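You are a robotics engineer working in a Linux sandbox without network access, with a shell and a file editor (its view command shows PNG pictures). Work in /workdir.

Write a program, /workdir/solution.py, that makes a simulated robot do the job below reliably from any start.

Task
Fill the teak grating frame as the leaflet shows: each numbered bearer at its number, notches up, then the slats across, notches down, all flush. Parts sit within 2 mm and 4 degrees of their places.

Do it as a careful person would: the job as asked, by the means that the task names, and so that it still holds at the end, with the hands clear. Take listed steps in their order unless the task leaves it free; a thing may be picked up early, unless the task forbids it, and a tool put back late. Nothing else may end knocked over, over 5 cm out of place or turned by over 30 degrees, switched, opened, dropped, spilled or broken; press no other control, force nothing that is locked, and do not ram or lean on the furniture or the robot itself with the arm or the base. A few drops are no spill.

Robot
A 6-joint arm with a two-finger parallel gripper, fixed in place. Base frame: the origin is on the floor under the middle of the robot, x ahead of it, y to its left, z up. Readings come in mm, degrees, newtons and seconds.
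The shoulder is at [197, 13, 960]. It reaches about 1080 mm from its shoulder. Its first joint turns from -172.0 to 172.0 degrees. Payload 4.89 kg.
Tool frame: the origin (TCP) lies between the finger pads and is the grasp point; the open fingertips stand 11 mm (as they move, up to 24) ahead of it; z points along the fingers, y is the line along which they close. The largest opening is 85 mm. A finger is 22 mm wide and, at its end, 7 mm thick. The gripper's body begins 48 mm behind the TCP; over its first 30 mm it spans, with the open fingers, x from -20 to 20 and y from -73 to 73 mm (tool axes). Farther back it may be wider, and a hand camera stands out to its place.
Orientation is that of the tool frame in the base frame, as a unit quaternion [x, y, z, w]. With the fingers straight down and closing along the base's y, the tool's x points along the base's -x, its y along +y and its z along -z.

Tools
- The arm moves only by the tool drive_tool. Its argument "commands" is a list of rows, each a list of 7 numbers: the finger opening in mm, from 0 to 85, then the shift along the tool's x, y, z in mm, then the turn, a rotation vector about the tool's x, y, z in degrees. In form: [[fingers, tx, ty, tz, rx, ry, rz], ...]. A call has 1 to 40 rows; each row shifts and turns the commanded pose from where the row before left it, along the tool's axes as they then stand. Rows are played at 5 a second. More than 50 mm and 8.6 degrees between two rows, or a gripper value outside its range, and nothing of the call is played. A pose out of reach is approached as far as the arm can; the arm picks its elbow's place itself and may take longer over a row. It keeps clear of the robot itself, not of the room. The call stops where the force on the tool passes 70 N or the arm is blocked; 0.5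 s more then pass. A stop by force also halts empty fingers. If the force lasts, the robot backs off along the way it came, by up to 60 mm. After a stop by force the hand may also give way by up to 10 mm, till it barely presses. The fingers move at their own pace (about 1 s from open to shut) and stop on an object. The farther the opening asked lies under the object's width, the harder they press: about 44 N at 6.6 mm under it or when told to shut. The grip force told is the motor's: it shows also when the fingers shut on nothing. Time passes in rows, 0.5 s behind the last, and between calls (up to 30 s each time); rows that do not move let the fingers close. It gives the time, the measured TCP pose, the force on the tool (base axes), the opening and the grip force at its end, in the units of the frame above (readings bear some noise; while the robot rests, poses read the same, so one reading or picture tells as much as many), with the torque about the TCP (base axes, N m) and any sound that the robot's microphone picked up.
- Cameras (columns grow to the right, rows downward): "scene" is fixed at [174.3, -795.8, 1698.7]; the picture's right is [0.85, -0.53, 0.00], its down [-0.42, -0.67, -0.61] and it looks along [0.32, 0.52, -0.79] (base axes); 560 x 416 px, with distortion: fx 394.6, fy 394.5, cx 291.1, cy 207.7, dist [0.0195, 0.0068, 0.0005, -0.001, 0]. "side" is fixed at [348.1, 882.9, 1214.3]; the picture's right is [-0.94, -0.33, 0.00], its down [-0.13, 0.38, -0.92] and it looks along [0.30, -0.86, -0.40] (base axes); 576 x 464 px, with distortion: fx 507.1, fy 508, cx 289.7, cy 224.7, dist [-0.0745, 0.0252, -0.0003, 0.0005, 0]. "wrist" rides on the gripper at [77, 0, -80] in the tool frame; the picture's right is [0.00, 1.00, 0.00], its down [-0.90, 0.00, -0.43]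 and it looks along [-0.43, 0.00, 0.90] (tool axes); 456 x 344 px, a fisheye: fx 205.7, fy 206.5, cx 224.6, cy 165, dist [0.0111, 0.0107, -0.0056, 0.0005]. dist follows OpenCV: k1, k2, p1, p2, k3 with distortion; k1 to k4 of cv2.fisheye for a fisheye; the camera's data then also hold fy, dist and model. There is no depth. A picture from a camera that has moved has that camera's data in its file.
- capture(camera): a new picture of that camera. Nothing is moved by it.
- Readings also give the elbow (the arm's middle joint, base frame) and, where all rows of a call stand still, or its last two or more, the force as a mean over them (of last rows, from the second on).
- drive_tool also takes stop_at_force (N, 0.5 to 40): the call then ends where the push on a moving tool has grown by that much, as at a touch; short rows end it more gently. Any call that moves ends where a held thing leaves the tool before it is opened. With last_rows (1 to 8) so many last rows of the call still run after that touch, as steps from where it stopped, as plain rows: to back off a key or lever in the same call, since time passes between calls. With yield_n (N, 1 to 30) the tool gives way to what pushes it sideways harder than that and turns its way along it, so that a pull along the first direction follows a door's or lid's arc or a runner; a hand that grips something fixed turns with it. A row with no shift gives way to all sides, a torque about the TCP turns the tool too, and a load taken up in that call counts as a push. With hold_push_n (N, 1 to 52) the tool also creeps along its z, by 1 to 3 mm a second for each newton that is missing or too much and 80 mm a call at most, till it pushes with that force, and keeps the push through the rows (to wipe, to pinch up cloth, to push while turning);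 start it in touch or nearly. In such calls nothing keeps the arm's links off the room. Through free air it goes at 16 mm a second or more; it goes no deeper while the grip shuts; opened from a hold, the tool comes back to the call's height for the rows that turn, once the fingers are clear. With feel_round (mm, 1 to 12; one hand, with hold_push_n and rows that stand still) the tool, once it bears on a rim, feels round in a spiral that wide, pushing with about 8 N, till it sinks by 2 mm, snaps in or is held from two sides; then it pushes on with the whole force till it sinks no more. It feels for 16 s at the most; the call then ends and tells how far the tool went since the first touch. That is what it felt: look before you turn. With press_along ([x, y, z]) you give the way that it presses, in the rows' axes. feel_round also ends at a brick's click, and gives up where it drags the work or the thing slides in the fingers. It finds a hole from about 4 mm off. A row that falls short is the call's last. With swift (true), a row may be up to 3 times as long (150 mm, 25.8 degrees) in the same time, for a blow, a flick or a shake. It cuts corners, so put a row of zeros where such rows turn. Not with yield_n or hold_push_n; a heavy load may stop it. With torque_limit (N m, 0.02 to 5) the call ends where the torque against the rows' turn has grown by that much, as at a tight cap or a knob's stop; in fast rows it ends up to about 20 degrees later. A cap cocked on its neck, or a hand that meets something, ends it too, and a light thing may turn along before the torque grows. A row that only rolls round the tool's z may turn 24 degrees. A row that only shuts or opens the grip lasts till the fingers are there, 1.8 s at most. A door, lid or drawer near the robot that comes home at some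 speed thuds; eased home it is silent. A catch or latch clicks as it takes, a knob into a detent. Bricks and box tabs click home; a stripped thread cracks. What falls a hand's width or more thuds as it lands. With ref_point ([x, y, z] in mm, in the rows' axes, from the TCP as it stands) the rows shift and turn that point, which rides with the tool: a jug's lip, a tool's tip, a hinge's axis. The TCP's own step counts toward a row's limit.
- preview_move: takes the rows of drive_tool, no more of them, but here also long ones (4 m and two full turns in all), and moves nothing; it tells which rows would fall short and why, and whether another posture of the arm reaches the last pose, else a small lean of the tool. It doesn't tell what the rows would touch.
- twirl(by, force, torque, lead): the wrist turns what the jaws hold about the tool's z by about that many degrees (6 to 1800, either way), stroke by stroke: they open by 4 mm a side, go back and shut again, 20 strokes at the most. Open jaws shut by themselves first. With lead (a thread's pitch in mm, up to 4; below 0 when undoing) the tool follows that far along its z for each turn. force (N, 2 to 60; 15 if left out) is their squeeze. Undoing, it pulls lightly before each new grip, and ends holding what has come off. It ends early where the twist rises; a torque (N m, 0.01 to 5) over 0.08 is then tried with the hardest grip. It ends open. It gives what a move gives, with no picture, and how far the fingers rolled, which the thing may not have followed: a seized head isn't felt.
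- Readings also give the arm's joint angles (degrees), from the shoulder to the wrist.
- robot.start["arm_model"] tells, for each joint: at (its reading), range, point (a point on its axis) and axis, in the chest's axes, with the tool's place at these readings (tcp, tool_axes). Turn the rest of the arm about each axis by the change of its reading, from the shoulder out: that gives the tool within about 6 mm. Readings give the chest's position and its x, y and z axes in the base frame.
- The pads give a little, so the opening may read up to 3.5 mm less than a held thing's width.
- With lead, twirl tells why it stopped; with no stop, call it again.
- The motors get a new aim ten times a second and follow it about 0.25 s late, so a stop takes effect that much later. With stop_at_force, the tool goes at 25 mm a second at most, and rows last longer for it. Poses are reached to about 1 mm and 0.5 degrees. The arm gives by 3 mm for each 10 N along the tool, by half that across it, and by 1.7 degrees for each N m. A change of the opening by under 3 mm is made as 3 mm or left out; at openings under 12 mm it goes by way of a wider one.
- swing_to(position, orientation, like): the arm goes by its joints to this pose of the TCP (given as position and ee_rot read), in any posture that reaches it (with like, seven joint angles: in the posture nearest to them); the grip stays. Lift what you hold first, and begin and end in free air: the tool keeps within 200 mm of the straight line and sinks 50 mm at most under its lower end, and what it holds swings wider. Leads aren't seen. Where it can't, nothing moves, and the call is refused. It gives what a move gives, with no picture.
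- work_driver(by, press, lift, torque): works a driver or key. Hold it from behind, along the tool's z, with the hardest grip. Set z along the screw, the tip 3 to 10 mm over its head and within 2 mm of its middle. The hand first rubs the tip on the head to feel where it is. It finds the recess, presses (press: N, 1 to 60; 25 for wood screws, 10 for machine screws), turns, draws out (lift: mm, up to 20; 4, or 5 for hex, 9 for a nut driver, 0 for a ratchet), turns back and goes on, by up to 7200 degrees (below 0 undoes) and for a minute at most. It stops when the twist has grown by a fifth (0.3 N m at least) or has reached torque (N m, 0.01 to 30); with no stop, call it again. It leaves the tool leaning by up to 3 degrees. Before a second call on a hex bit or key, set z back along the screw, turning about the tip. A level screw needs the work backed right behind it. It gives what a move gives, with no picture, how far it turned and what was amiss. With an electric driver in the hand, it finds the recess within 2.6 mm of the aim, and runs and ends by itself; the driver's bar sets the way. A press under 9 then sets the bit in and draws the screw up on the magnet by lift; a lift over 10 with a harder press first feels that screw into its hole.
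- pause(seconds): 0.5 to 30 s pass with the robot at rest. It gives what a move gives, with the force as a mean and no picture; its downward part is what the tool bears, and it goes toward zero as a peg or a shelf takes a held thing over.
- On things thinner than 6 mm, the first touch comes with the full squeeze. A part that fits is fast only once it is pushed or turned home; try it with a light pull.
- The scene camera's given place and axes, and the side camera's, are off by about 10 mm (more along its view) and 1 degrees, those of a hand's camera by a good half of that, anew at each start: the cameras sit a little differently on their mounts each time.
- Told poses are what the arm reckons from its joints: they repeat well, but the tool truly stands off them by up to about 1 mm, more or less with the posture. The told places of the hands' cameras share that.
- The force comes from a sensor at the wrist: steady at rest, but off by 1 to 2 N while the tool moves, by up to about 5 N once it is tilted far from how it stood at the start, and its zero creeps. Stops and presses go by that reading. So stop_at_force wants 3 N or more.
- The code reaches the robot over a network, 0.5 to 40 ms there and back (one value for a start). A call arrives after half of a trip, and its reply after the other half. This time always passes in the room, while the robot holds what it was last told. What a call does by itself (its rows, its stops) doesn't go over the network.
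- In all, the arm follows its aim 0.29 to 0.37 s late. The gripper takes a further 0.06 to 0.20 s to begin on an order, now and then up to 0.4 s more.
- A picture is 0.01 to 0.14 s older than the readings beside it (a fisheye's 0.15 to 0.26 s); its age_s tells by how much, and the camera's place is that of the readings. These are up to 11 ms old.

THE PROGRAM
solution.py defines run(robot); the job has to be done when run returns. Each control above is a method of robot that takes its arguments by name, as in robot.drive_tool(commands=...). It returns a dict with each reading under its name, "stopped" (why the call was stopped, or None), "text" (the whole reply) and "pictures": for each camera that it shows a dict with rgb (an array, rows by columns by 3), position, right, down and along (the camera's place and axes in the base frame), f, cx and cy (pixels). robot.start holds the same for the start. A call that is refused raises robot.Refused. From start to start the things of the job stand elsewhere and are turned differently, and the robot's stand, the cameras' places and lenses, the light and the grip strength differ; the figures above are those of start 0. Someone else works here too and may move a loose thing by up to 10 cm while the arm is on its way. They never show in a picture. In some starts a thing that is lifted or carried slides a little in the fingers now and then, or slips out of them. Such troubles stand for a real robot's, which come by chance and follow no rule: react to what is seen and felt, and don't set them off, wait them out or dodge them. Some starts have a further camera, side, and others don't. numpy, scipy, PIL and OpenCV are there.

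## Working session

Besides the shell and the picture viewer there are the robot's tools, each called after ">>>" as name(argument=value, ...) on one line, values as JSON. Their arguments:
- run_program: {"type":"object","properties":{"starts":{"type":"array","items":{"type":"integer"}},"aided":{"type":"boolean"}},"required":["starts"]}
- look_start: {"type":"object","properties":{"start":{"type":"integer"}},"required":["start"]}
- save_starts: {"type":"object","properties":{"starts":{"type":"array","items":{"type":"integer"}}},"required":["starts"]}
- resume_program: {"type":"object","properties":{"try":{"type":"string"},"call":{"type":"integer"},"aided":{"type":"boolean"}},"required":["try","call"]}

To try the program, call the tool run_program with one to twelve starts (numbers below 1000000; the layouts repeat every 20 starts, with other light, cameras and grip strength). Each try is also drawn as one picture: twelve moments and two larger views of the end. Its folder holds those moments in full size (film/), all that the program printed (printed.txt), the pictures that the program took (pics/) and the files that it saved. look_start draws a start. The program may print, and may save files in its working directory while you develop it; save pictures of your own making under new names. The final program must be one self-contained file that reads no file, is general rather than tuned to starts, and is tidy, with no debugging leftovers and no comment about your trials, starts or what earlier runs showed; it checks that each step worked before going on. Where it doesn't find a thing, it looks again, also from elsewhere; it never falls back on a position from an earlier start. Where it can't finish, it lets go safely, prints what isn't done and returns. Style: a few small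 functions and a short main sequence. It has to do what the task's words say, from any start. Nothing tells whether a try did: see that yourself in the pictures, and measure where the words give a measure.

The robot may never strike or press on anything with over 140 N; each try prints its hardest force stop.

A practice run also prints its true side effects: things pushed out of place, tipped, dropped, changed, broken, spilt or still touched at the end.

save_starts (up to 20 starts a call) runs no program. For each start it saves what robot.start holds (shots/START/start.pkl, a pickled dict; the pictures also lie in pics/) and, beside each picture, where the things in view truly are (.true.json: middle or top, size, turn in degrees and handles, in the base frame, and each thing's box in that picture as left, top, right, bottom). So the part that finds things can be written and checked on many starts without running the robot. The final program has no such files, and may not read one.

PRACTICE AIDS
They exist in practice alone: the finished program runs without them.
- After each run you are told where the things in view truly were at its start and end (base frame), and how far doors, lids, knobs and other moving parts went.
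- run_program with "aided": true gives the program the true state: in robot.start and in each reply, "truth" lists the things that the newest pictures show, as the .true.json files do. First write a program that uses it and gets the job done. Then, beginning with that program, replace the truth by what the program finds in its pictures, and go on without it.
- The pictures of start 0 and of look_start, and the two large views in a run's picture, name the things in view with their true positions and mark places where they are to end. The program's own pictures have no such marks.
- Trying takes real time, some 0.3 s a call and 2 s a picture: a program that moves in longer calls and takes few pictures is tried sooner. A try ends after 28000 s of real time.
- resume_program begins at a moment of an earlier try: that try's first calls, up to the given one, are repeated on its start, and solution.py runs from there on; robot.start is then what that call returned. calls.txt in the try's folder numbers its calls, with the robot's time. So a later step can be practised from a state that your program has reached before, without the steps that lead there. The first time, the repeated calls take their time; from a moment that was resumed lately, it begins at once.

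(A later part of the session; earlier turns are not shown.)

View /workdir/v/a.png

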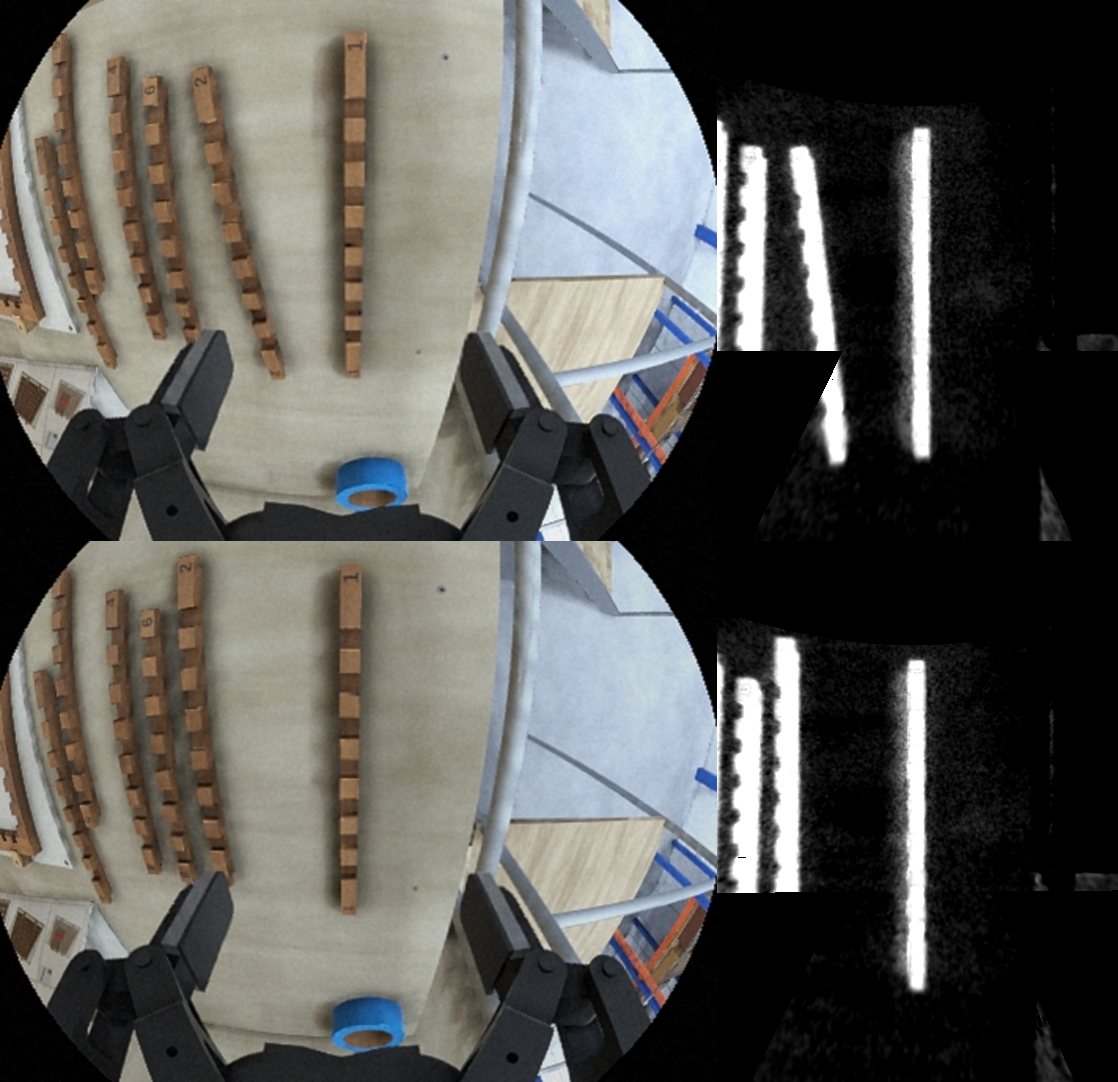

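```bash
cd /workdir; ls; wc -l main.py; sed -n 1,430p main.py
```

```text
crop.py
drop.py
ed.py
geo.pkl
geo.py
hands.pkl
lib.py
main.py
main_v1.py
main_v2.py
main_v3.py
mk.py
off.py
pics
runs
sheet.py
shots
solution.py
st.py
start0
t.py
t1.py
t2.py
t3.py
tips.py
tr.py
v
853 main.py
"""Fill the teak grating frame: bearers 1 to 6, then the seven slats from left to right.

Lengths are in mm, angles in degrees. A pose is [x, y, z, yaw]. The hand points straight
down; its own frame has the TCP as origin, z up and the camera on the -x side.
"""
from contextlib import suppress
from dataclasses import dataclass

import cv2
import numpy as np
from scipy.spatial.transform import Rotation

# The kit. The frame's x runs from its long rail to its short one, and its z = 0 is its top.
PITCH, WIDTH, HEIGHT, SLOT, TONGUE = 34.0, 15.0, 18.0, 16.6, 10.0
INNER_X, INNER_Y, TAPER, RAIL = 111.6, 138.8, 0.15, 28.1
FRAME_HEIGHT, BOARD_X, BOARD_Y = 27.0, 170.0, 205.0
SLAT_LENGTH = 241.8
BEARER_LENGTHS = 319.5 - 2 * TAPER * PITCH * np.arange(6)

TIP = 24.0          # the nearly shut fingertips stand this far under the TCP
NARROW = 23.0       # opening that fits round one bar and between its neighbours
ARM, WRIST = 805.0, (100.0, 127.0, 242.0)   # usable stretch from shoulder to wrist; the TCP out, aside and down from it
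CARRY = 24.0        # step for each row with a bar in the hand
WORK_AREA = 195, 720   # half sizes of the clear bench round the frame's middle
WORK_HEIGHT = 765   # first guess at the frame's top; measured before anything is touched
LEAN = 40.0         # a bar stood on its edge at this angle goes over at a nudge
FLIP = Rotation.from_euler("y", 180, degrees=True)


class Trouble(Exception):
    """The job cannot go on."""


class Slipped(Exception):
    """The held bar has left the fingers."""


def log(*a):
    with open("log.txt", "a") as f:
        print(*[np.round(x, 2).tolist() if isinstance(x, (np.ndarray, float)) else x for x in a], file=f)


# ---------------------------------------------------------------- poses

def turn(yaw):
    c, s = np.cos(np.radians(yaw)), np.sin(np.radians(yaw))
    return np.array([[c, -s, 0], [s, c, 0], [0, 0, 1]])


def compose(pose, local):
    """The pose `local`, given in the axes of `pose`, in the axes that `pose` is given in."""
    return np.r_[pose[:3] + turn(pose[3]) @ local[:3], pose[3] + local[3]]


def inverse(pose):
    return np.r_[-turn(-pose[3]) @ pose[:3], -pose[3]]


def wrap(angle, period=360):
    return (angle + period / 2) % period - period / 2


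# ---------------------------------------------------------------- the arm

class Arm:
    def __init__(self, robot):
        self.robot, self.reading, self.opening = robot, robot.start, 85.0
        self.base = np.add(robot.start["chest position"], robot.start["arm_model"]["point"][0])

    @property
    def axes(self):
        return Rotation.from_quat(self.reading["ee_rot"]) * FLIP

    @property
    def pose(self):
        ahead = self.axes.apply([1, 0, 0])
        return np.r_[self.reading["position"], np.degrees(np.arctan2(ahead[1], ahead[0]))]

    def within_reach(self, pose):
        """The pose, drawn in toward the arm's base as far as the upright hand needs."""
        offset = pose[:3] - self.base
        limit = np.hypot(np.sqrt(ARM ** 2 - (offset[2] + WRIST[2]) ** 2) + WRIST[0], WRIST[1])
        return pose - np.r_[offset[:2] * max(0, 1 - limit / np.hypot(*offset[:2])), 0, 0]

    def reaches(self, pose):
        return np.allclose(self.within_reach(pose), pose)

    def drive(self, rows, **guard):
        """Play the rows and come to rest; False where the guard ended them."""
        rows = [[self.opening, *map(float, row)] for row in [*rows, np.zeros(6)]]
        for first in range(0, len(rows), 40):
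            self.reading = self.robot.drive_tool(commands=rows[first:first + 40], **guard)
            stopped = self.reading["stopped"]
            if stopped:
                if "as was asked" not in stopped: log("   STOP", stopped, self.pose)
                if "left the tool" in stopped:
                    raise Slipped
                if not guard:
                    raise Trouble("the arm was " + stopped)
                return False
        return True

    def move(self, *poses, step=40.0, lean=0.0):
        """Go in straight lines through the poses, leaning toward the hand's left by `lean`."""
        place, axes, rows = self.pose[:3], self.axes * FLIP, []
        for pose in map(self.within_reach, poses):
            shift = pose[:3] - place
            aim = Rotation.from_euler("xz", [-lean, pose[3]], degrees=True) * FLIP
            spin = (axes.inv() * aim).as_rotvec(degrees=True)
            count = int(max(np.linalg.norm(shift) / step, np.linalg.norm(spin) / (step / 5))) + 1
            for _ in range(count):
                rows.append(np.r_[axes.inv().apply(shift), spin] / count)
                axes = axes * Rotation.from_rotvec(spin / count, degrees=True)
            place = pose[:3]
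        self.drive(rows)

    def shift(self, way, step, **guard):
        """Go this way, given in the base's axes, without turning."""
        count = int(np.linalg.norm(way) / step) + 1
        return self.drive([np.r_[(self.axes * FLIP).inv().apply(way), 0, 0, 0] / count] * count, **guard)

    def settle(self, pose, tolerance=0.45):
        """Reach a pose closely. Joints stick over tiny steps, so each try takes a run-up."""
        for k in range(4):
            self.move(pose + [2, 2, 3, 1], pose)
            error = self.pose - pose
            if np.hypot(*error[:2]) < tolerance and abs(wrap(error[3])) < tolerance / 3:
                break
        log("   settle", k, error)

    def rise(self, z):
        if z > self.pose[2]:
            self.move(np.r_[self.pose[:2], z, self.pose[3]], step=25)

    def lower(self, z, force=4.0, step=2.0):
        """Go straight down to z; False where something was met on the way."""
        return self.shift([0, 0, z - self.pose[2]], step, stop_at_force=force)

    def wiggle(self, size):
        """Shift and turn to and fro about the present pose while pressing down lightly."""
        phase = np.linspace(0, 2 * np.pi, 25)[:, None]
        path = size * np.sin(phase * [2, 1, 0, 0, 0, 3]) * [1, 0.7, 0, 0, 0, 0.5]
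        self.drive(np.diff(path, axis=0), hold_push_n=3)

    def fingers(self, opening):
        self.opening = opening
        self.drive([np.zeros(6)])

    def grip(self):
        """Shut the fingers; the width of what they hold."""
        self.fingers(0.0)
        return self.reading["width"]

    def release(self):
        self.fingers(min(85.0, self.reading["width"] + 5))

    def touch(self, above, lowest):
        """Press down lightly from there with the shut fingertips; the height of what they meet, or None."""
        self.rise(above[2] + TIP)
        self.opening = 0.0
        self.move(above + [0, 0, TIP, 0])
        if self.lower(lowest + TIP):
            return None
        self.shift([0, 0, -2], 1.1)
        log("   touch", self.pose - [0, 0, TIP, 0], self.reading["force"])
        return self.pose[2] - TIP


# ---------------------------------------------------------------- pictures

class View:
    """A wrist picture. `fix` (turn and shift in the camera's axes) corrects the told mounting."""

    def __init__(self, picture, hand, opening):
        self.lens, self.hand, self.opening = picture, hand, opening
        self.place = np.array(picture["position"], float)
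        self.axes = Rotation.from_matrix(np.array([picture[k] for k in ("right", "down", "along")]).T)
        self.rgb = cv2.GaussianBlur(picture["rgb"].astype(np.float32), (0, 0), 0.6)
        self.fix = np.zeros(6)

    def centre(self):
        return self.place + self.axes.apply(self.fix[3:])

    def project(self, points):
        axes = self.axes * Rotation.from_rotvec(self.fix[:3], degrees=True)
        ray = (points - self.centre()) @ axes.as_matrix()
        radius = np.hypot(ray[..., 0], ray[..., 1]) + 1e-9
        angle = np.arctan2(radius, ray[..., 2])
        scale = angle * np.polyval([*self.lens["dist"][::-1], 1], angle ** 2) / radius
        return (ray[..., :2] * scale[..., None] * [self.lens["f"], self.lens["fy"]]
                + [self.lens["cx"], self.lens["cy"]])

    def sees(self, points):
        """Which points lie inside the picture and are not behind the hand."""
        pixel = self.project(points)
        rows, columns = self.rgb.shape[:2]
        inside = ((np.hypot(pixel[..., 0] - self.lens["cx"], pixel[..., 1] - self.lens["cy"]) < 0.48 * columns)
                  & (pixel[..., 1] > 3) & (pixel[..., 1] < rows - 4))
        eye = (self.centre() - self.hand[:3]) @ turn(self.hand[3])
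        ray = (points - self.centre()) @ turn(self.hand[3])
        slope = ray[..., 1:] / np.maximum(ray[..., :1], 1e-6)
        before = eye[2] + slope[..., 1] * (-14 - eye[0]) < -TIP - 2
        between = ((abs(eye[1] + slope[..., 0] * (12 - eye[0])) < self.opening / 2 - 1.5)
                   & (eye[2] + slope[..., 1] * (20 - eye[0]) < 42))
        return inside & (before | between)

    def sample(self, pixels):
        pixels = pixels.astype(np.float32)
        return cv2.remap(self.rgb, pixels[..., 0], pixels[..., 1], cv2.INTER_CUBIC)

    def teak(self, points):
        """How teak-coloured a grid of points looks, from 0 to 1; NaN where it is not seen."""
        def redness(rgb):
            return np.log((np.maximum(rgb[..., 0], 0) + 8) / (np.maximum(rgb[..., 1], 0) + 8))
        upper = self.rgb[:len(self.rgb) * 2 // 3]
        pale = np.percentile(redness(upper)[upper[..., 1] > np.median(upper[..., 1])], 30)
        rgb = self.sample(self.project(points))
        value = np.clip((redness(rgb) - pale - 0.08) / 0.22, 0, 1)
        return np.where(self.sees(points) & (rgb.max(axis=-1) > 40), value, np.nan)


def grid(centre, half_x, half_y, cell):
    x, y = np.meshgrid(np.arange(-half_x, half_x + 1, cell), np.arange(-half_y, half_y + 1, cell), indexing="ij")
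    return np.stack([x, y, 0 * x], -1) + centre[:3]


def edge(start, end, normal, count):
    """Sample points (x, y, z and the outward normal) along an upper edge of an upright face."""
    along = np.linspace(start, end, count + 2)[1:-1]
    return np.hstack([along, np.tile([*normal, 0] / np.hypot(*normal), (count, 1))])


def mirrored(edges, *axes):
    edges = np.vstack(edges)
    for axis in axes:
        edges = np.vstack([edges, edges * np.where(np.arange(6) % 3 == axis, -1, 1)])
    return edges


def frame_edges():
    half, back = SLOT / 2, INNER_X + TONGUE
    rails = [edge((INNER_X + RAIL, 0, 0), (INNER_X + RAIL, 75, 0), (1, 0), 8)]
    for y in PITCH * np.arange(3.0):
        rails += [edge((INNER_X, y + half, 0), (INNER_X, y + PITCH - half, 0), (-1, 0), 3)]
    sides = [edge((-135, INNER_Y + RAIL + 135 * TAPER, 0), (135, INNER_Y + RAIL - 135 * TAPER, 0), (TAPER, 1), 25)]
    for y in PITCH * np.arange(-3.0, 4):
        sides += [mirrored([edge((back, y - half, 0), (back, y + half, 0), (-1, 0), 2),
                            edge((INNER_X, y + half, 0), (back, y + half, 0), (0, -1), 2)], 0)]
        ends = [(x, INNER_Y - TAPER * x, 0) for x in (y - PITCH / 2 + half, y + PITCH / 2 - half)]
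        sides += [edge(*ends, (-TAPER, -1), 3)]
    for x in PITCH * np.arange(-2.5, 3):
        for side in (-1, 1):
            wall, mouth = x + side * half, INNER_Y - TAPER * (x + side * half)
            sides += [edge((wall, mouth, 0), (wall, mouth + TONGUE, 0), (-side, 0), 2)]
    return np.vstack([mirrored(rails, 0, 1), mirrored(sides, 1)])


def bar_edges(length, notched):
    """The edges round a bar's top, whose middle is the origin."""
    end, side = length / 2, WIDTH / 2
    edges = [edge((end, 0, 0), (end, side, 0), (1, 0), 3)]
    if not notched:
        return mirrored(edges + [edge((0, side, 0), (end, side, 0), (0, 1), 20)], 0, 1)
    starts = PITCH * np.arange(4) + SLOT / 2
    for start, stop in zip(starts, [*starts[1:] - SLOT, end]):
        edges += [edge((start, side, 0), (stop, side, 0), (0, 1), int((stop - start) / 4)),
                  edge((start, 0, 0), (start, side, 0), (-1, 0), 1)]
        if stop < end:
            edges += [edge((stop, 0, 0), (stop, side, 0), (1, 0), 1)]
    return mirrored(edges, 0, 1)


def placed(edges, pose):
    axes = turn(pose[3]).T
    return np.hstack([edges[:, :3] @ axes + pose[:3], edges[:, 3:] @ axes])


class Match:
    """Where a view shows the given edges, each sought within `reach` pixels across itself."""

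    def __init__(self, view, edges, reach):
        points, normals = edges[:, :3], edges[:, 3:]
        pixel = view.project(points)
        along = view.project(points + np.cross([0, 0, 0.5], normals)) - pixel
        along /= np.linalg.norm(along, axis=1, keepdims=True)
        across = along[:, ::-1] * [-1, 1]
        scale = ((view.project(points + normals) - pixel) * across).sum(1)
        across *= np.sign(scale)[:, None]
        steps = np.arange(-reach - 1, reach + 1.1, 0.25)
        line = pixel[:, None] + steps[:, None] * across[:, None]
        profile = sum(view.sample(line + k * along[:, None]) for k in (-1, 0, 1)) / 3
        contrast, steps = np.linalg.norm(profile[:, 4:] - profile[:, :-4], axis=2), steps[2:-2]
        left, middle, right = contrast[:, :-2], contrast[:, 1:-1], contrast[:, 2:]
        peaks = middle * (middle >= left) * (middle > right)
        best = np.arange(len(edges)), np.argmax(peaks * np.exp(-0.5 * (steps[1:-1] / reach) ** 2), axis=1)
        bend = np.minimum(left[best] - 2 * middle[best] + right[best], -1e-6)
        offset = steps[1:-1][best[1]] + 0.125 * (left[best] - right[best]) / bend
        # An upright face that shows as a thin strip blurs into its own upper edge.
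        face = ((view.project(points - [0, 0, HEIGHT / 2]) - pixel) * across).sum(1)
        self.visible = view.sees(points) & (abs(scale) > 0.3) & ((face < 0.2) | (face > 3))
        self.found = self.visible & (peaks[best] > 5)
        self.view, self.across, self.pixel = view, across, pixel + offset[:, None] * across

    def errors(self, edges):
        return ((self.view.project(edges[:, :3]) - self.pixel) * self.across).sum(1)


def fit(views, model, start, spread, reaches):
    """Adjust the numbers `start`, each known to about `spread`, till model(numbers) lies on the
    pictures' edges. Gives the numbers and, by view and edge, 1 (seen there), 0 (not) or NaN (hidden)."""
    numbers = start = np.array(start, float)
    stiffness = np.ones(len(start)) / np.square(spread)

    def errors(values):
        edges = model(values)
        return np.concatenate([m.errors(edges)[m.found] for m in matches])

    for reach in reaches:
        edges = model(numbers)
        matches = [Match(view, edges, reach) for view in views]
        now = errors(numbers)
        slopes = np.array([(errors(numbers + step) - now) / 0.01 for step in 0.01 * np.eye(len(start))])
        change = np.zeros(len(start))
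        for width in np.geomspace(reach, reach / 5, 8):
            weighted = slopes / (1 + ((now + change @ slopes) / width) ** 2)
            change = np.linalg.solve(weighted @ slopes.T + np.diag(stiffness),
                                     stiffness * (start - numbers) - weighted @ now)
        numbers = numbers + change
    edges = model(numbers)
    return numbers, np.array([np.where(m.visible, m.found & (abs(m.errors(edges)) < 1), np.nan) for m in matches])


def share(support):
    seen = support[~np.isnan(support)]
    return seen.mean() if len(seen) else 0.0


# ---------------------------------------------------------------- the frame

def frame_zone(points, margin):
    """Which points, in the frame's axes, lie within the frame's opening grown by the margin."""
    x, y = points[..., 0], points[..., 1]
    return (abs(x) < INNER_X + margin) & (abs(y) < INNER_Y - TAPER * x + margin)


def best_match(picture, points, pattern, yaws):
    """Where pattern(points in its own axes) fits a map over the grid of points best: (score, pose)."""
    cell = points[0, 1, 1] - points[0, 0, 1]
    half = int(240 / cell)
    patch, best = grid(np.zeros(3), half * cell, half * cell, cell), (-np.inf, None)
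    for yaw in yaws:
        scores = cv2.matchTemplate(picture.astype(np.float32), pattern(patch @ turn(yaw)).astype(np.float32), cv2.TM_CCORR)
        _, score, _, (column, row) = cv2.minMaxLoc(scores)
        if score > best[0]:
            best = score, np.r_[points[row + half, column + half], yaw]
    return best


def spot_frame(view, heights):
    """The frame's rough pose in one view, or None."""
    def pattern(local):
        rails = frame_zone(local, RAIL) & ~frame_zone(local, 0)
        around = frame_zone(local, RAIL + 12) & ~rails & ~frame_zone(local, -40)
        return rails / rails.sum() - around / around.sum()

    grids = [grid(np.r_[view.centre()[:2], z] + [100, 0, 0], 600, 600, 4) for z in heights]
    score, pose = max((best_match(np.nan_to_num(view.teak(points) - 0.5), points, pattern, range(-180, 180, 3))
                       for points in grids), key=lambda match: match[0])
    log("spot", score, pose)
    return pose if score > 0.45 else None


def box_distance(points, pose, half_x, half_y):
    """How far points lie outside a rectangle, as seen from above."""
    local = abs((points - pose[:3]) @ turn(pose[3]))
    return np.maximum(local[..., 0] - half_x, local[..., 1] - half_y)


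@dataclass(eq=False)
class Bar:
    pose: np.ndarray    # the middle of its top
    length: float

    @property
    def notched(self):
        return self.length > SLAT_LENGTH + 12

    def along(self, x):
        return compose(self.pose, np.array([x, 0, 0, 0]))

    def distance(self, points):
        return box_distance(points, self.pose, self.length / 2, WIDTH / 2)

    def shows_in(self, view):
        """Whether there is teak all along the bar, as far as the view shows it."""
        points = grid(np.zeros(3), self.length / 2 - 5, 5, 2) @ turn(self.pose[3]).T + self.pose[:3]
        pale = (view.teak(points) < 0.2).mean(axis=1) > 0.8
        log("   shows", pale.sum())
        return pale.sum() < 3

    def roll_in(self, view, on_side):
        """To which side the lying bar has to be tipped: left (1), right (-1) or not at all (0)."""
        points = grid(np.zeros(3), 2.5 * PITCH, 4, 1)
        shade = np.log(np.maximum(view.sample(view.project(points @ turn(self.pose[3]).T + self.pose[:3])), 8))
        shade -= shade.mean(axis=0)
        ripple = abs(np.einsum("xyc,x->yc", shade, np.exp(2j * np.pi * points[:, 0, 0] / PITCH))).mean(axis=1) / len(points)
        log("   ripple", ripple * 100, on_side)
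        if on_side:
            return 1 if (ripple[-2:].sum() > ripple[:2].sum()) != self.notched else -1
        return int((np.median(ripple) > 0.05) != self.notched)


def strips(points, cell):
    """Split a patch of teak into straight strips of a bar's width: (middle, yaw, length)."""
    while len(points) * cell ** 2 > 0.5 * SLAT_LENGTH * WIDTH:
        best = 0, 0, 0
        pattern = np.r_[[-1] * 6, [1] * 15, [-1] * 6]
        for yaw in np.arange(-90, 90, 1.0):
            across = points @ turn(yaw)[:2, 1]
            low = across.min() - 30
            score = np.convolve(np.bincount((across - low + 0.5).astype(int), minlength=len(pattern)), pattern, "same")
            best = max(best, (score.max(), yaw, low + score.argmax()))
        score, yaw, middle = best
        if score * cell ** 2 < 0.3 * SLAT_LENGTH * WIDTH:
            return
        along, across = (points @ turn(yaw)[:2, :2] - [0, middle]).T
        ordered = np.sort(along[abs(across) < 5])
        run = max(np.split(ordered, np.flatnonzero(np.diff(ordered) > 8) + 1), key=len)
        yield turn(yaw)[:2, :2] @ [(run[0] + run[-1]) / 2, middle], yaw, run[-1] - run[0] + cell
        points = points[(abs(across) > WIDTH / 2 + 2) | (along < run[0]) | (along > run[-1])]
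```

```bash
cd /workdir; sed -n 430,900p main.py
```

```text
        points = points[(abs(across) > WIDTH / 2 + 2) | (along < run[0]) | (along > run[-1])]


class Job:
    def __init__(self, robot):
        self.robot, self.arm = robot, Arm(robot)
        self.fix, self.mounts = np.zeros(6), []
        self.frame, self.held, self.misses = None, None, 0
        self.loose, self.empty, self.filled = [], [], []

    @property
    def bench(self):
        return self.frame[2] - FRAME_HEIGHT

    def look(self):
        arm = self.arm
        arm.drive([np.zeros(6)])
        view = View(self.robot.capture(camera="wrist")["pictures"]["wrist"], arm.pose, arm.reading["width"])
        view.fix = self.fix
        log("view", len(self.mounts) + 1, arm.pose, arm.reading["width"])
        self.mounts.append((arm.axes.inv().apply(view.place - arm.pose[:3]), (arm.axes.inv() * view.axes).as_quat()))
        return view

    def look_from(self, pose):
        """Lift the empty hand, go to the pose with the fingers out of the way and look."""
        arm = self.arm
        arm.rise(self.frame[2] + TIP + 25)
        arm.opening = 85.0
        arm.move(np.r_[arm.pose[:2], max(pose[2], arm.pose[2]), arm.pose[3]], pose)
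        return self.look()

    def look_at_hand(self):
        """A view whose coordinates are those of the hand."""
        view = self.look()
        places, axes = zip(*self.mounts)
        view.place, view.axes, view.hand = np.mean(places, axis=0), Rotation.from_quat(axes).mean(), np.zeros(4)
        return view

    def over_frame(self, x, y, z, yaw=0):
        return compose(self.frame, np.array([x, y, z, yaw], float))

    def find_frame(self):
        arm, high = self.arm, WORK_HEIGHT + 320
        arm.rise(high)
        for x, y in (650, 0), (750, 0), (650, 300), (650, -300), (500, 0):
            arm.move(np.array([x, y, high, 0]))
            self.frame = spot_frame(self.look(), WORK_HEIGHT + np.array([-30, 0, 30]))
            if self.frame is not None:
                arm.move(self.over_frame(30, 0, 240))
                view = self.look()
                edges = frame_edges()
                fits = [fit([view], lambda pose: placed(edges, pose), self.frame + [x, 0, z, 0], 30, (9, 6, 4, 3, 2))
                        for x in (0, 8, -8, 16, -16) for z in range(-36, 37, 12)]
                self.frame, support = max(fits, key=lambda result: share(result[1]))
                log("frame", self.frame, share(support))
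                if share(support) > 0.85:
                    return view
                arm.rise(high)
        raise Trouble("the frame was not found")

    def calibrate(self, first_view):
        """Feel the frame's height, then measure its pose and the camera's mounting together."""
        arm, views, edges = self.arm, [first_view], frame_edges()
        top = arm.touch(self.over_frame(-INNER_X - RAIL / 2 - 4, 0, 40), self.frame[2] - 25)
        if top is None:
            raise Trouble("the frame's top was not felt")
        log("top", top)
        self.fix[3:] = first_view.axes.inv().apply([0, 0, top - self.frame[2]])
        self.frame[2] = top

        def model(numbers):
            self.fix[:] = numbers[4:]
            return placed(edges, numbers[:4])

        for spot in ((-30, 70, 80, 0), (-30, -70, 80, 0), (0, 0, 130, -30), (0, 0, 130, 45),
                     (60, 20, 80, 90), (-60, -20, 80, 90), (0, 0, 50, 90), (-29, 0, 55, 0)):
            views.append(self.look_from(self.over_frame(*spot)))
            numbers, support = fit(views, model, np.r_[self.frame, self.fix], [5, 5, 1e-3, 1, .5, .5, .5, 5, 5, 5], (7, 4, 2, 1.5))
            self.frame = numbers[:4]
            log("calib", numbers, np.array([share(s) for s in support]))
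        if min(map(share, support)) < 0.6:
            raise Trouble("the frame could not be measured")

    def survey(self, ahead=0):
        """Find the loose bars on the bench."""
        views = [self.look_from(self.over_frame(ahead, y, 290)) for y in (560, 410, 260, -260, -410, -560)]
        self.loose = self.find_bars(views, self.frame, 480, 800)
        for b in self.loose: log("loose", b.pose, b.length)

    def find_bars(self, views, around, half_x, half_y):
        cell, top = 1.5, self.bench + HEIGHT
        points = grid(np.r_[around[:2], top - HEIGHT / 2], half_x, half_y, cell)
        maps = np.array([view.teak(points) for view in views])
        slant = np.array([np.linalg.norm(points - view.centre(), axis=-1) for view in views])
        teak = np.take_along_axis(maps, np.where(np.isnan(maps), np.inf, slant).argmin(0)[None], 0)[0]
        teak = np.nan_to_num(teak).astype(np.float32)
        teak = teak > np.maximum(0.2, cv2.dilate(teak, np.ones((7, 7))) / 2)
        teak &= ~frame_zone((points - self.frame[:3]) @ turn(self.frame[3]), RAIL + 8)
        labels = cv2.connectedComponents(teak.astype(np.uint8))[1]
        bars = []
        for label in np.flatnonzero(np.bincount(labels.ravel()) > 500)[1:]:
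            for middle, yaw, length in strips(points[labels == label][:, :2], cell):
                nearest = min(views, key=lambda view: abs(view.centre()[1] - middle[1]))
                # The strip lies at half height, but it is the top that shows at its ends.
                eye, along = nearest.centre(), turn(yaw)[:2, 0]
                shrink = HEIGHT / 2 / (eye[2] - points[0, 0, 2])
                middle = middle + shrink * ((eye[:2] - middle) @ along) * along
                bar = Bar(np.r_[middle, top, yaw], length * (1 - shrink))
                if 120 < length < BEARER_LENGTHS[0] + 15 and self.measure(bar, nearest, 10):
                    bars.append(bar)
        return bars

    def measure(self, bar, view, length_spread):
        """Fit a lying bar to the view; False where it is not there."""
        shape = bar_edges(bar.length, bar.notched)
        ends = abs(shape[:, 0]) > bar.length / 2 - 0.01

        def model(numbers):
            edges = shape.copy()
            edges[ends, 0] *= numbers[4] / bar.length
            return placed(edges, numbers[:4])

        spread = np.array([10, 10, 0.01, 5, length_spread])
        numbers, support = fit([view], model, np.r_[bar.pose, bar.length], spread, (5, 3, 2))
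        if length_spread < 1: log("   measure", numbers, share(support), share(support[:, ends]))
        if share(support) < 0.6:
            return False
        bar.pose, bar.length = numbers[:4], numbers[4]
        return True

    def inspect(self, guess):
        """Look from above at a place where a bar was seen; the bar that lies there now, or None."""
        view = self.look_from(compose(guess.pose, np.array([-10, 0, 170, 0])))
        kept = [bar for bar in self.loose if bar is not guess and bar.shows_in(view)]
        seen = [bar for bar in self.find_bars([view], guess.pose, 270, 270)
                if guess.distance(bar.pose[:3]) < 110 and all(old.distance(bar.pose[:3]) > 4 for old in kept)]
        log("   inspect", guess.pose, guess.length, len(self.loose) - len(kept), *[np.r_[b.pose, b.length] for b in seen])
        self.loose = kept + seen
        return next((bar for bar in seen if np.linalg.norm((bar.pose - guess.pose)[:2]) < 15), None)

    def locate(self, length):
        """The loose bar of this length, as just seen from above, or None."""
        def misfit(bar):
            return abs(bar.length - length) // (4.5 if length > SLAT_LENGTH else 7), abs(bar.pose[1] - self.frame[1])

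        for ahead in None, 0, 60, -60:
            if ahead is not None:
                self.survey(ahead)
            tried = []
            for _ in range(4):
                guess = min((bar for bar in self.loose if bar not in tried), key=misfit, default=None)
                if guess is None or ahead is None and misfit(guess)[0] > 0:
                    break
                bar = self.inspect(guess)
                if bar and misfit(bar)[0] == 0:
                    bar.length = length
                    return bar
                tried.append(bar)
        return None

    def room(self, points, bar, over_board):
        """The least distance from the points to the other bars and to the frame or its board."""
        half = (INNER_X + RAIL + 25, INNER_Y + RAIL + 22) if over_board else (BOARD_X, BOARD_Y)
        gaps = [other.distance(points) for other in self.loose if other is not bar]
        return np.min(gaps + [box_distance(points, self.frame, *half)])

    def plan_grip(self, bar):
        """Where the bar is to sit in the hand: as near its middle as room and reach allow."""
        places = [*PITCH * np.arange(-3.5, 4)] if bar.notched else [*np.arange(-109, 110, 17.0)]
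        places += [bar.length / 2 - 12, 12 - bar.length / 2]
        for x in sorted(places, key=lambda x: abs(x - (10 if bar.notched else 29)) + 100 * (not handy(bar, x))):
            for depth in (15, 8) if bar.notched else (5.5,):
                for y in 0, 2, -2:
                    grip = np.array([x, y, depth - TIP, 0])
                    hand = compose(bar.pose, inverse(grip))
                    fingers = grid(np.zeros(3), 12, 12, 4) * [1, (NARROW / 2 + 7 + depth / 5) / 12, 1]
                    room = self.room(fingers @ turn(hand[3]).T + hand[:3], bar, depth < 9)
                    if room > 1.5 and self.arm.reaches(hand + [0, 0, 25, 0]):
                        log("   plan", grip, room)
                        return grip
        return None

    def take(self, bar, grip):
        """Pick the bar up; False where it does not lie as it did."""
        arm = self.arm
        self.loose.remove(bar)
        arm.opening = NARROW
        arm.move(compose(bar.pose, inverse(grip)) + [0, 0, 25, 0])
        view = self.look()
        if not (self.measure(bar, view, 0.01) and bar.shows_in(view)):
            return False
        target = compose(bar.pose, inverse(grip))
        arm.settle(target + [0, 0, grip[2] + TIP + 3, 0], 0.6)
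        arm.lower(target[2], force=6, step=3)
        if arm.pose[2] > target[2] + 2 or abs(arm.grip() - WIDTH) > 1.5:
            log("   BLOCKED", arm.pose - target, arm.reading["width"])
            arm.fingers(NARROW)
            return False
        self.held = Bar(compose(inverse(arm.pose), bar.pose) * [1, 0, 1, 0], bar.length)
        log("   grip", arm.reading["width"], self.held.pose)
        arm.rise(self.frame[2] + 20 + HEIGHT - grip[2])
        return True

    def free_spot(self, tip):
        """A pose of the hand from which the held bar can be laid, or tipped, on the bench."""
        outline = grid([0, 10 * tip, 0], self.held.length / 2 + 10, 40 if tip else 8, 8)
        wrist = WRIST[2] * np.array([0, np.sin(np.radians(LEAN)) * tip, (np.cos(np.radians(LEAN)) - 1) * abs(tip), 0])
        side = 1 if self.held.notched else -1
        spots = [self.over_frame(0, y * way, HEIGHT - FRAME_HEIGHT) for way in (side, -side) for y in range(230, 600, 4)]
        hands = [(min(18, self.room(outline @ turn(spot[3]).T + spot[:3], None, False)), compose(spot, inverse(self.held.pose)))
                 for spot in spots]
        log("   spot", max(room for room, _ in hands))
        return max(hands, key=lambda hand: hand[0] - 100 * (not all(
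            self.arm.reaches(compose(hand[1], way) + [0, 0, 85, 0]) for way in (0 * wrist, wrist))))[1]

    def set_down(self, tip=0):
        """Lay the held bar on the bench, tipping it over to its left (1) or right (-1) on the way."""
        arm = self.arm
        above = self.free_spot(tip)
        above[2] = arm.pose[2]
        log("   set down", above, tip)
        arm.move(above, step=CARRY)
        arm.move(arm.pose, step=CARRY, lean=LEAN * tip)
        arm.lower(self.bench + TIP, force=10)
        log("   laid", arm.pose, arm.reading["force"])
        arm.release()
        if tip:
            aside = turn(above[3])[:, 1] * tip
            arm.shift(13 * aside + [0, 0, 1], 2)
            arm.shift(25 * aside + [0, 0, 35], 5)

    def check_hand(self):
        """Measure how the bar sits in the fingers now; it may have slid."""
        view = self.look_at_hand()
        if self.arm.reading["width"] < WIDTH - 5:
            log("   LOST", self.arm.reading["width"], self.arm.pose)
            raise Slipped
        shape = bar_edges(self.held.length, self.held.notched)
        slope = np.outer(shape[:, 0] / 100, [0, 0, 1, 0, 0, 0])
        numbers, support = fit([view], lambda numbers: placed(shape + numbers[4] * slope, numbers[:4]),
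                               np.r_[self.held.pose, 0], [5, 3, 2, 3, 2], (5, 3, 2, 1.5))
        log("   hand", numbers, numbers[:4] - self.held.pose, share(support), self.arm.reading["width"])
        return numbers[:4]

    def insert(self, seat):
        """Carry the held bar to the seat and work it in; False where it is still in the hand."""
        arm = self.arm
        target, z = compose(seat.pose, inverse(self.held.pose)), arm.pose[2]
        arm.move(np.r_[self.frame[0], arm.pose[1], z, arm.pose[3]], np.r_[target[:2], z, target[3]], step=CARRY)
        for _ in range(2):
            target = compose(seat.pose, inverse(self.check_hand()))
            arm.settle(target + [0, 0, HEIGHT + 6, 0])
            # Beside a slat the fingertips come down on the bearers before it is flush.
            goal = target[2] if seat.notched else self.frame[2] + TIP
            arm.lower(goal + 0.7, step=1.5)
            for size in 0, 1.2, 1.6, 2.0, 2.5:
                if size:
                    arm.wiggle(size)
                log("   insert", size, arm.pose - target, arm.pose[2] - goal, arm.reading["force"], arm.reading["moment"])
                if arm.pose[2] < goal + 1.7 + size / 2:
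                    log("   in")
                    arm.release()
                    return True
            arm.rise(z)
        return False

    def note_if_flush(self, seat, top):
        """Count the seat as filled where the bar in it was felt flush with the frame."""
        flush = top is not None and abs(top - self.frame[2]) < 1.2
        log("   press", top and top - self.frame[2])
        if flush:
            self.empty.remove(seat)
            self.filled.append(seat)
        return flush

    def fit_bar(self, seat):
        """One go at a seat; False where the bar ended somewhere else and has to be looked for."""
        wanted = self.locate(seat.length)
        if wanted is None:
            return False
        # Where the fingers have no room, a neighbour is laid aside first.
        for bar in sorted(self.loose, key=lambda bar: wanted.distance(bar.pose[:3]))[:3]:
            grip = self.plan_grip(bar)
            if grip is not None:
                break
        else:
            raise Trouble("a bar cannot be reached")
        if not self.take(bar, grip):
            return False
        if bar is wanted and handy(bar, grip[0]) and self.insert(seat):
            return self.note_if_flush(seat, self.arm.touch(seat.pose + [0, 0, 15, 0], self.frame[2] - 4))
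        self.set_down()
        return False

    def spot_stray(self, view, guess):
        """The pose of a strip of teak near the guess that no known part accounts for, or None."""
        points, eye = grid(guess.pose, 480, 480, 1.5), view.centre()
        teak = np.minimum(2.5 * view.teak(points), 1)
        known = np.isnan(teak) | (box_distance(points, self.frame, *WORK_AREA) > 0)
        for depth in np.linspace(0, HEIGHT, 4):
            def behind(top):
                return eye + (points - eye) * (top - depth - eye[2]) / (guess.pose[2] - eye[2])
            local = (behind(self.frame[2]) - self.frame[:3]) @ turn(self.frame[3])
            known |= frame_zone(local, RAIL + 1) & ~frame_zone(local, -1)
            for bar in self.loose + self.filled:
                known |= bar.distance(behind(bar.pose[2])) < 1

        def pattern(local):
            along, across = abs(local[..., 0]) < guess.length / 2, abs(local[..., 1])
            strip, beside = along * np.clip(9.5 - across, 0, 2), along * (abs(across - 16) < 4)
            return np.dstack([strip / strip.sum(), beside / -beside.sum()])

        new = np.where(known, 0, teak)
        evidence = np.dstack([new - 0.4 * np.nan_to_num(1 - teak), new])
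        score, pose = best_match(evidence, points, pattern, np.arange(-60, 120, 1.0))
        log("   stray", score, pose)
        return pose if score > 0.12 else None

    def track(self, length):
        """Find a stray bar, first near the hand, and look straight down on it: the bar and the view."""
        hand = np.r_[self.arm.pose[:2], self.frame[2], self.arm.pose[3]]
        for pose in [hand] + [self.over_frame(0, y, 0) for y in (0, 300, -300, 520, -520)]:
            for height in 240, 160, 120:
                view = self.look_from(pose + [0, 0, height, 0])
                pose = self.spot_stray(view, Bar(pose, length))
                if pose is None:
                    break
            else:
                return Bar(pose, length), view
        raise Trouble("a bar was not found")

    def feel(self, place):
        return self.arm.touch(np.r_[place[:2], self.frame[2] + 40, place[3]], self.bench + 8)

    def grab(self, bar, depth):
        """Take a stray bar from just over it; False where the fingers find no room or no bar."""
        arm, top = self.arm, bar.pose[2]
        opening = 45 if top - depth > self.frame[2] else NARROW + 5
        arm.rise(top + TIP + 10)
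        arm.fingers(opening)
        arm.lower(top + TIP - depth, force=6)
        log("   grab", top + TIP - arm.pose[2])
        if arm.pose[2] > top + TIP - 3 or not WIDTH - 3 < arm.grip() < HEIGHT + 7:
            arm.fingers(opening)
            return False
        self.held = Bar(compose(inverse(arm.pose), bar.pose) * [1, 0, 1, 0], bar.length)
        arm.rise(self.frame[2] + TIP + 65)
        return True

    def retrieve(self, length):
        """One step with a bar that fell, was moved or was laid aside; True once it lies as it should."""
        bar, view = self.track(length)
        places = [bar.along(x * length) for x in (0, 0, -0.15, 0.15, -0.3, 0.3, -0.44, 0.44)]
        places = [place for place in places if self.arm.reaches(place + [0, 0, TIP + 40, 0])]
        top = self.feel(places[0]) if places else None
        if top is None:
            return False
        ends, tip = np.array([bar.along(-80)[:3], bar.along(80)[:3]]), 0
        if any(seat.length == length and seat.distance(ends).max() < 0 and self.note_if_flush(seat, top) for seat in self.empty):
            return True
        if top < self.bench + HEIGHT + 1:
            bar.pose[2] = top
            tip = bar.roll_in(view, on_side=top < self.bench + (WIDTH + HEIGHT) / 2)
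            if not tip:
                self.loose.append(bar)
                return True
        if self.misses > 1:
            top = self.feel(places[self.misses % len(places)])
        self.misses += 1
        if top is not None and self.grab(Bar(np.r_[bar.pose[:2], top, bar.pose[3]], length), 7 if tip else 14):
            self.set_down(tip)
            self.misses = 0
        return False

    def fill(self, seat):
        """Work on till the seat is filled."""
        in_order = True
        for attempt in range(24):
            if attempt: log("RETRY", in_order, self.arm.reading["time_s"])
            try:
                in_order = self.fit_bar(seat) if in_order else self.retrieve(seat.length)
            except Slipped:
                in_order = False
            if seat in self.filled:
                return
        raise Trouble("a bar would not go in")

    def clear_hand(self):
        """Put down whatever is still held, where it is, and lift the hand away."""
        arm = self.arm
        if arm.opening == 0 and arm.reading["width"] > 5:
            with suppress(Slipped):
                arm.lower(arm.pose[2] - 120)
            arm.release()
        arm.rise(arm.pose[2] + 120)


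def handy(bar, x):
    """Whether a bar whose middle lies so far ahead of the TCP can be seen and seated well."""
    return abs(x) < 60 if bar.notched else 5 < x < 70


def run(robot):
    job, seats = Job(robot), {}
    try:
        job.calibrate(job.find_frame())
        for i, length in enumerate(BEARER_LENGTHS):
            seats[f"bearer {i + 1}"] = Bar(job.over_frame(PITCH * (i - 2.5), 0, 0, 90), length)
        for i in range(7):
            seats[f"slat {i + 1}"] = Bar(job.over_frame(0, PITCH * (3 - i), 0), SLAT_LENGTH)
        job.empty = list(seats.values())
        job.survey()
        for name, seat in seats.items():
            log(name, job.arm.reading["time_s"])
            if seat in job.empty:
                job.fill(seat)
        view = job.look_from(job.over_frame(30, 0, 200))
        job.filled = [seat for seat in job.filled if seat.shows_in(view)]
    except (Trouble, robot.Refused) as trouble:
        print("Stopped:", trouble)
        job.clear_hand()
    missing = [name for name, seat in seats.items() if seat not in job.filled]
    if missing or not seats:
        print("Not in the frame:", ", ".join(missing) or "all parts")
```

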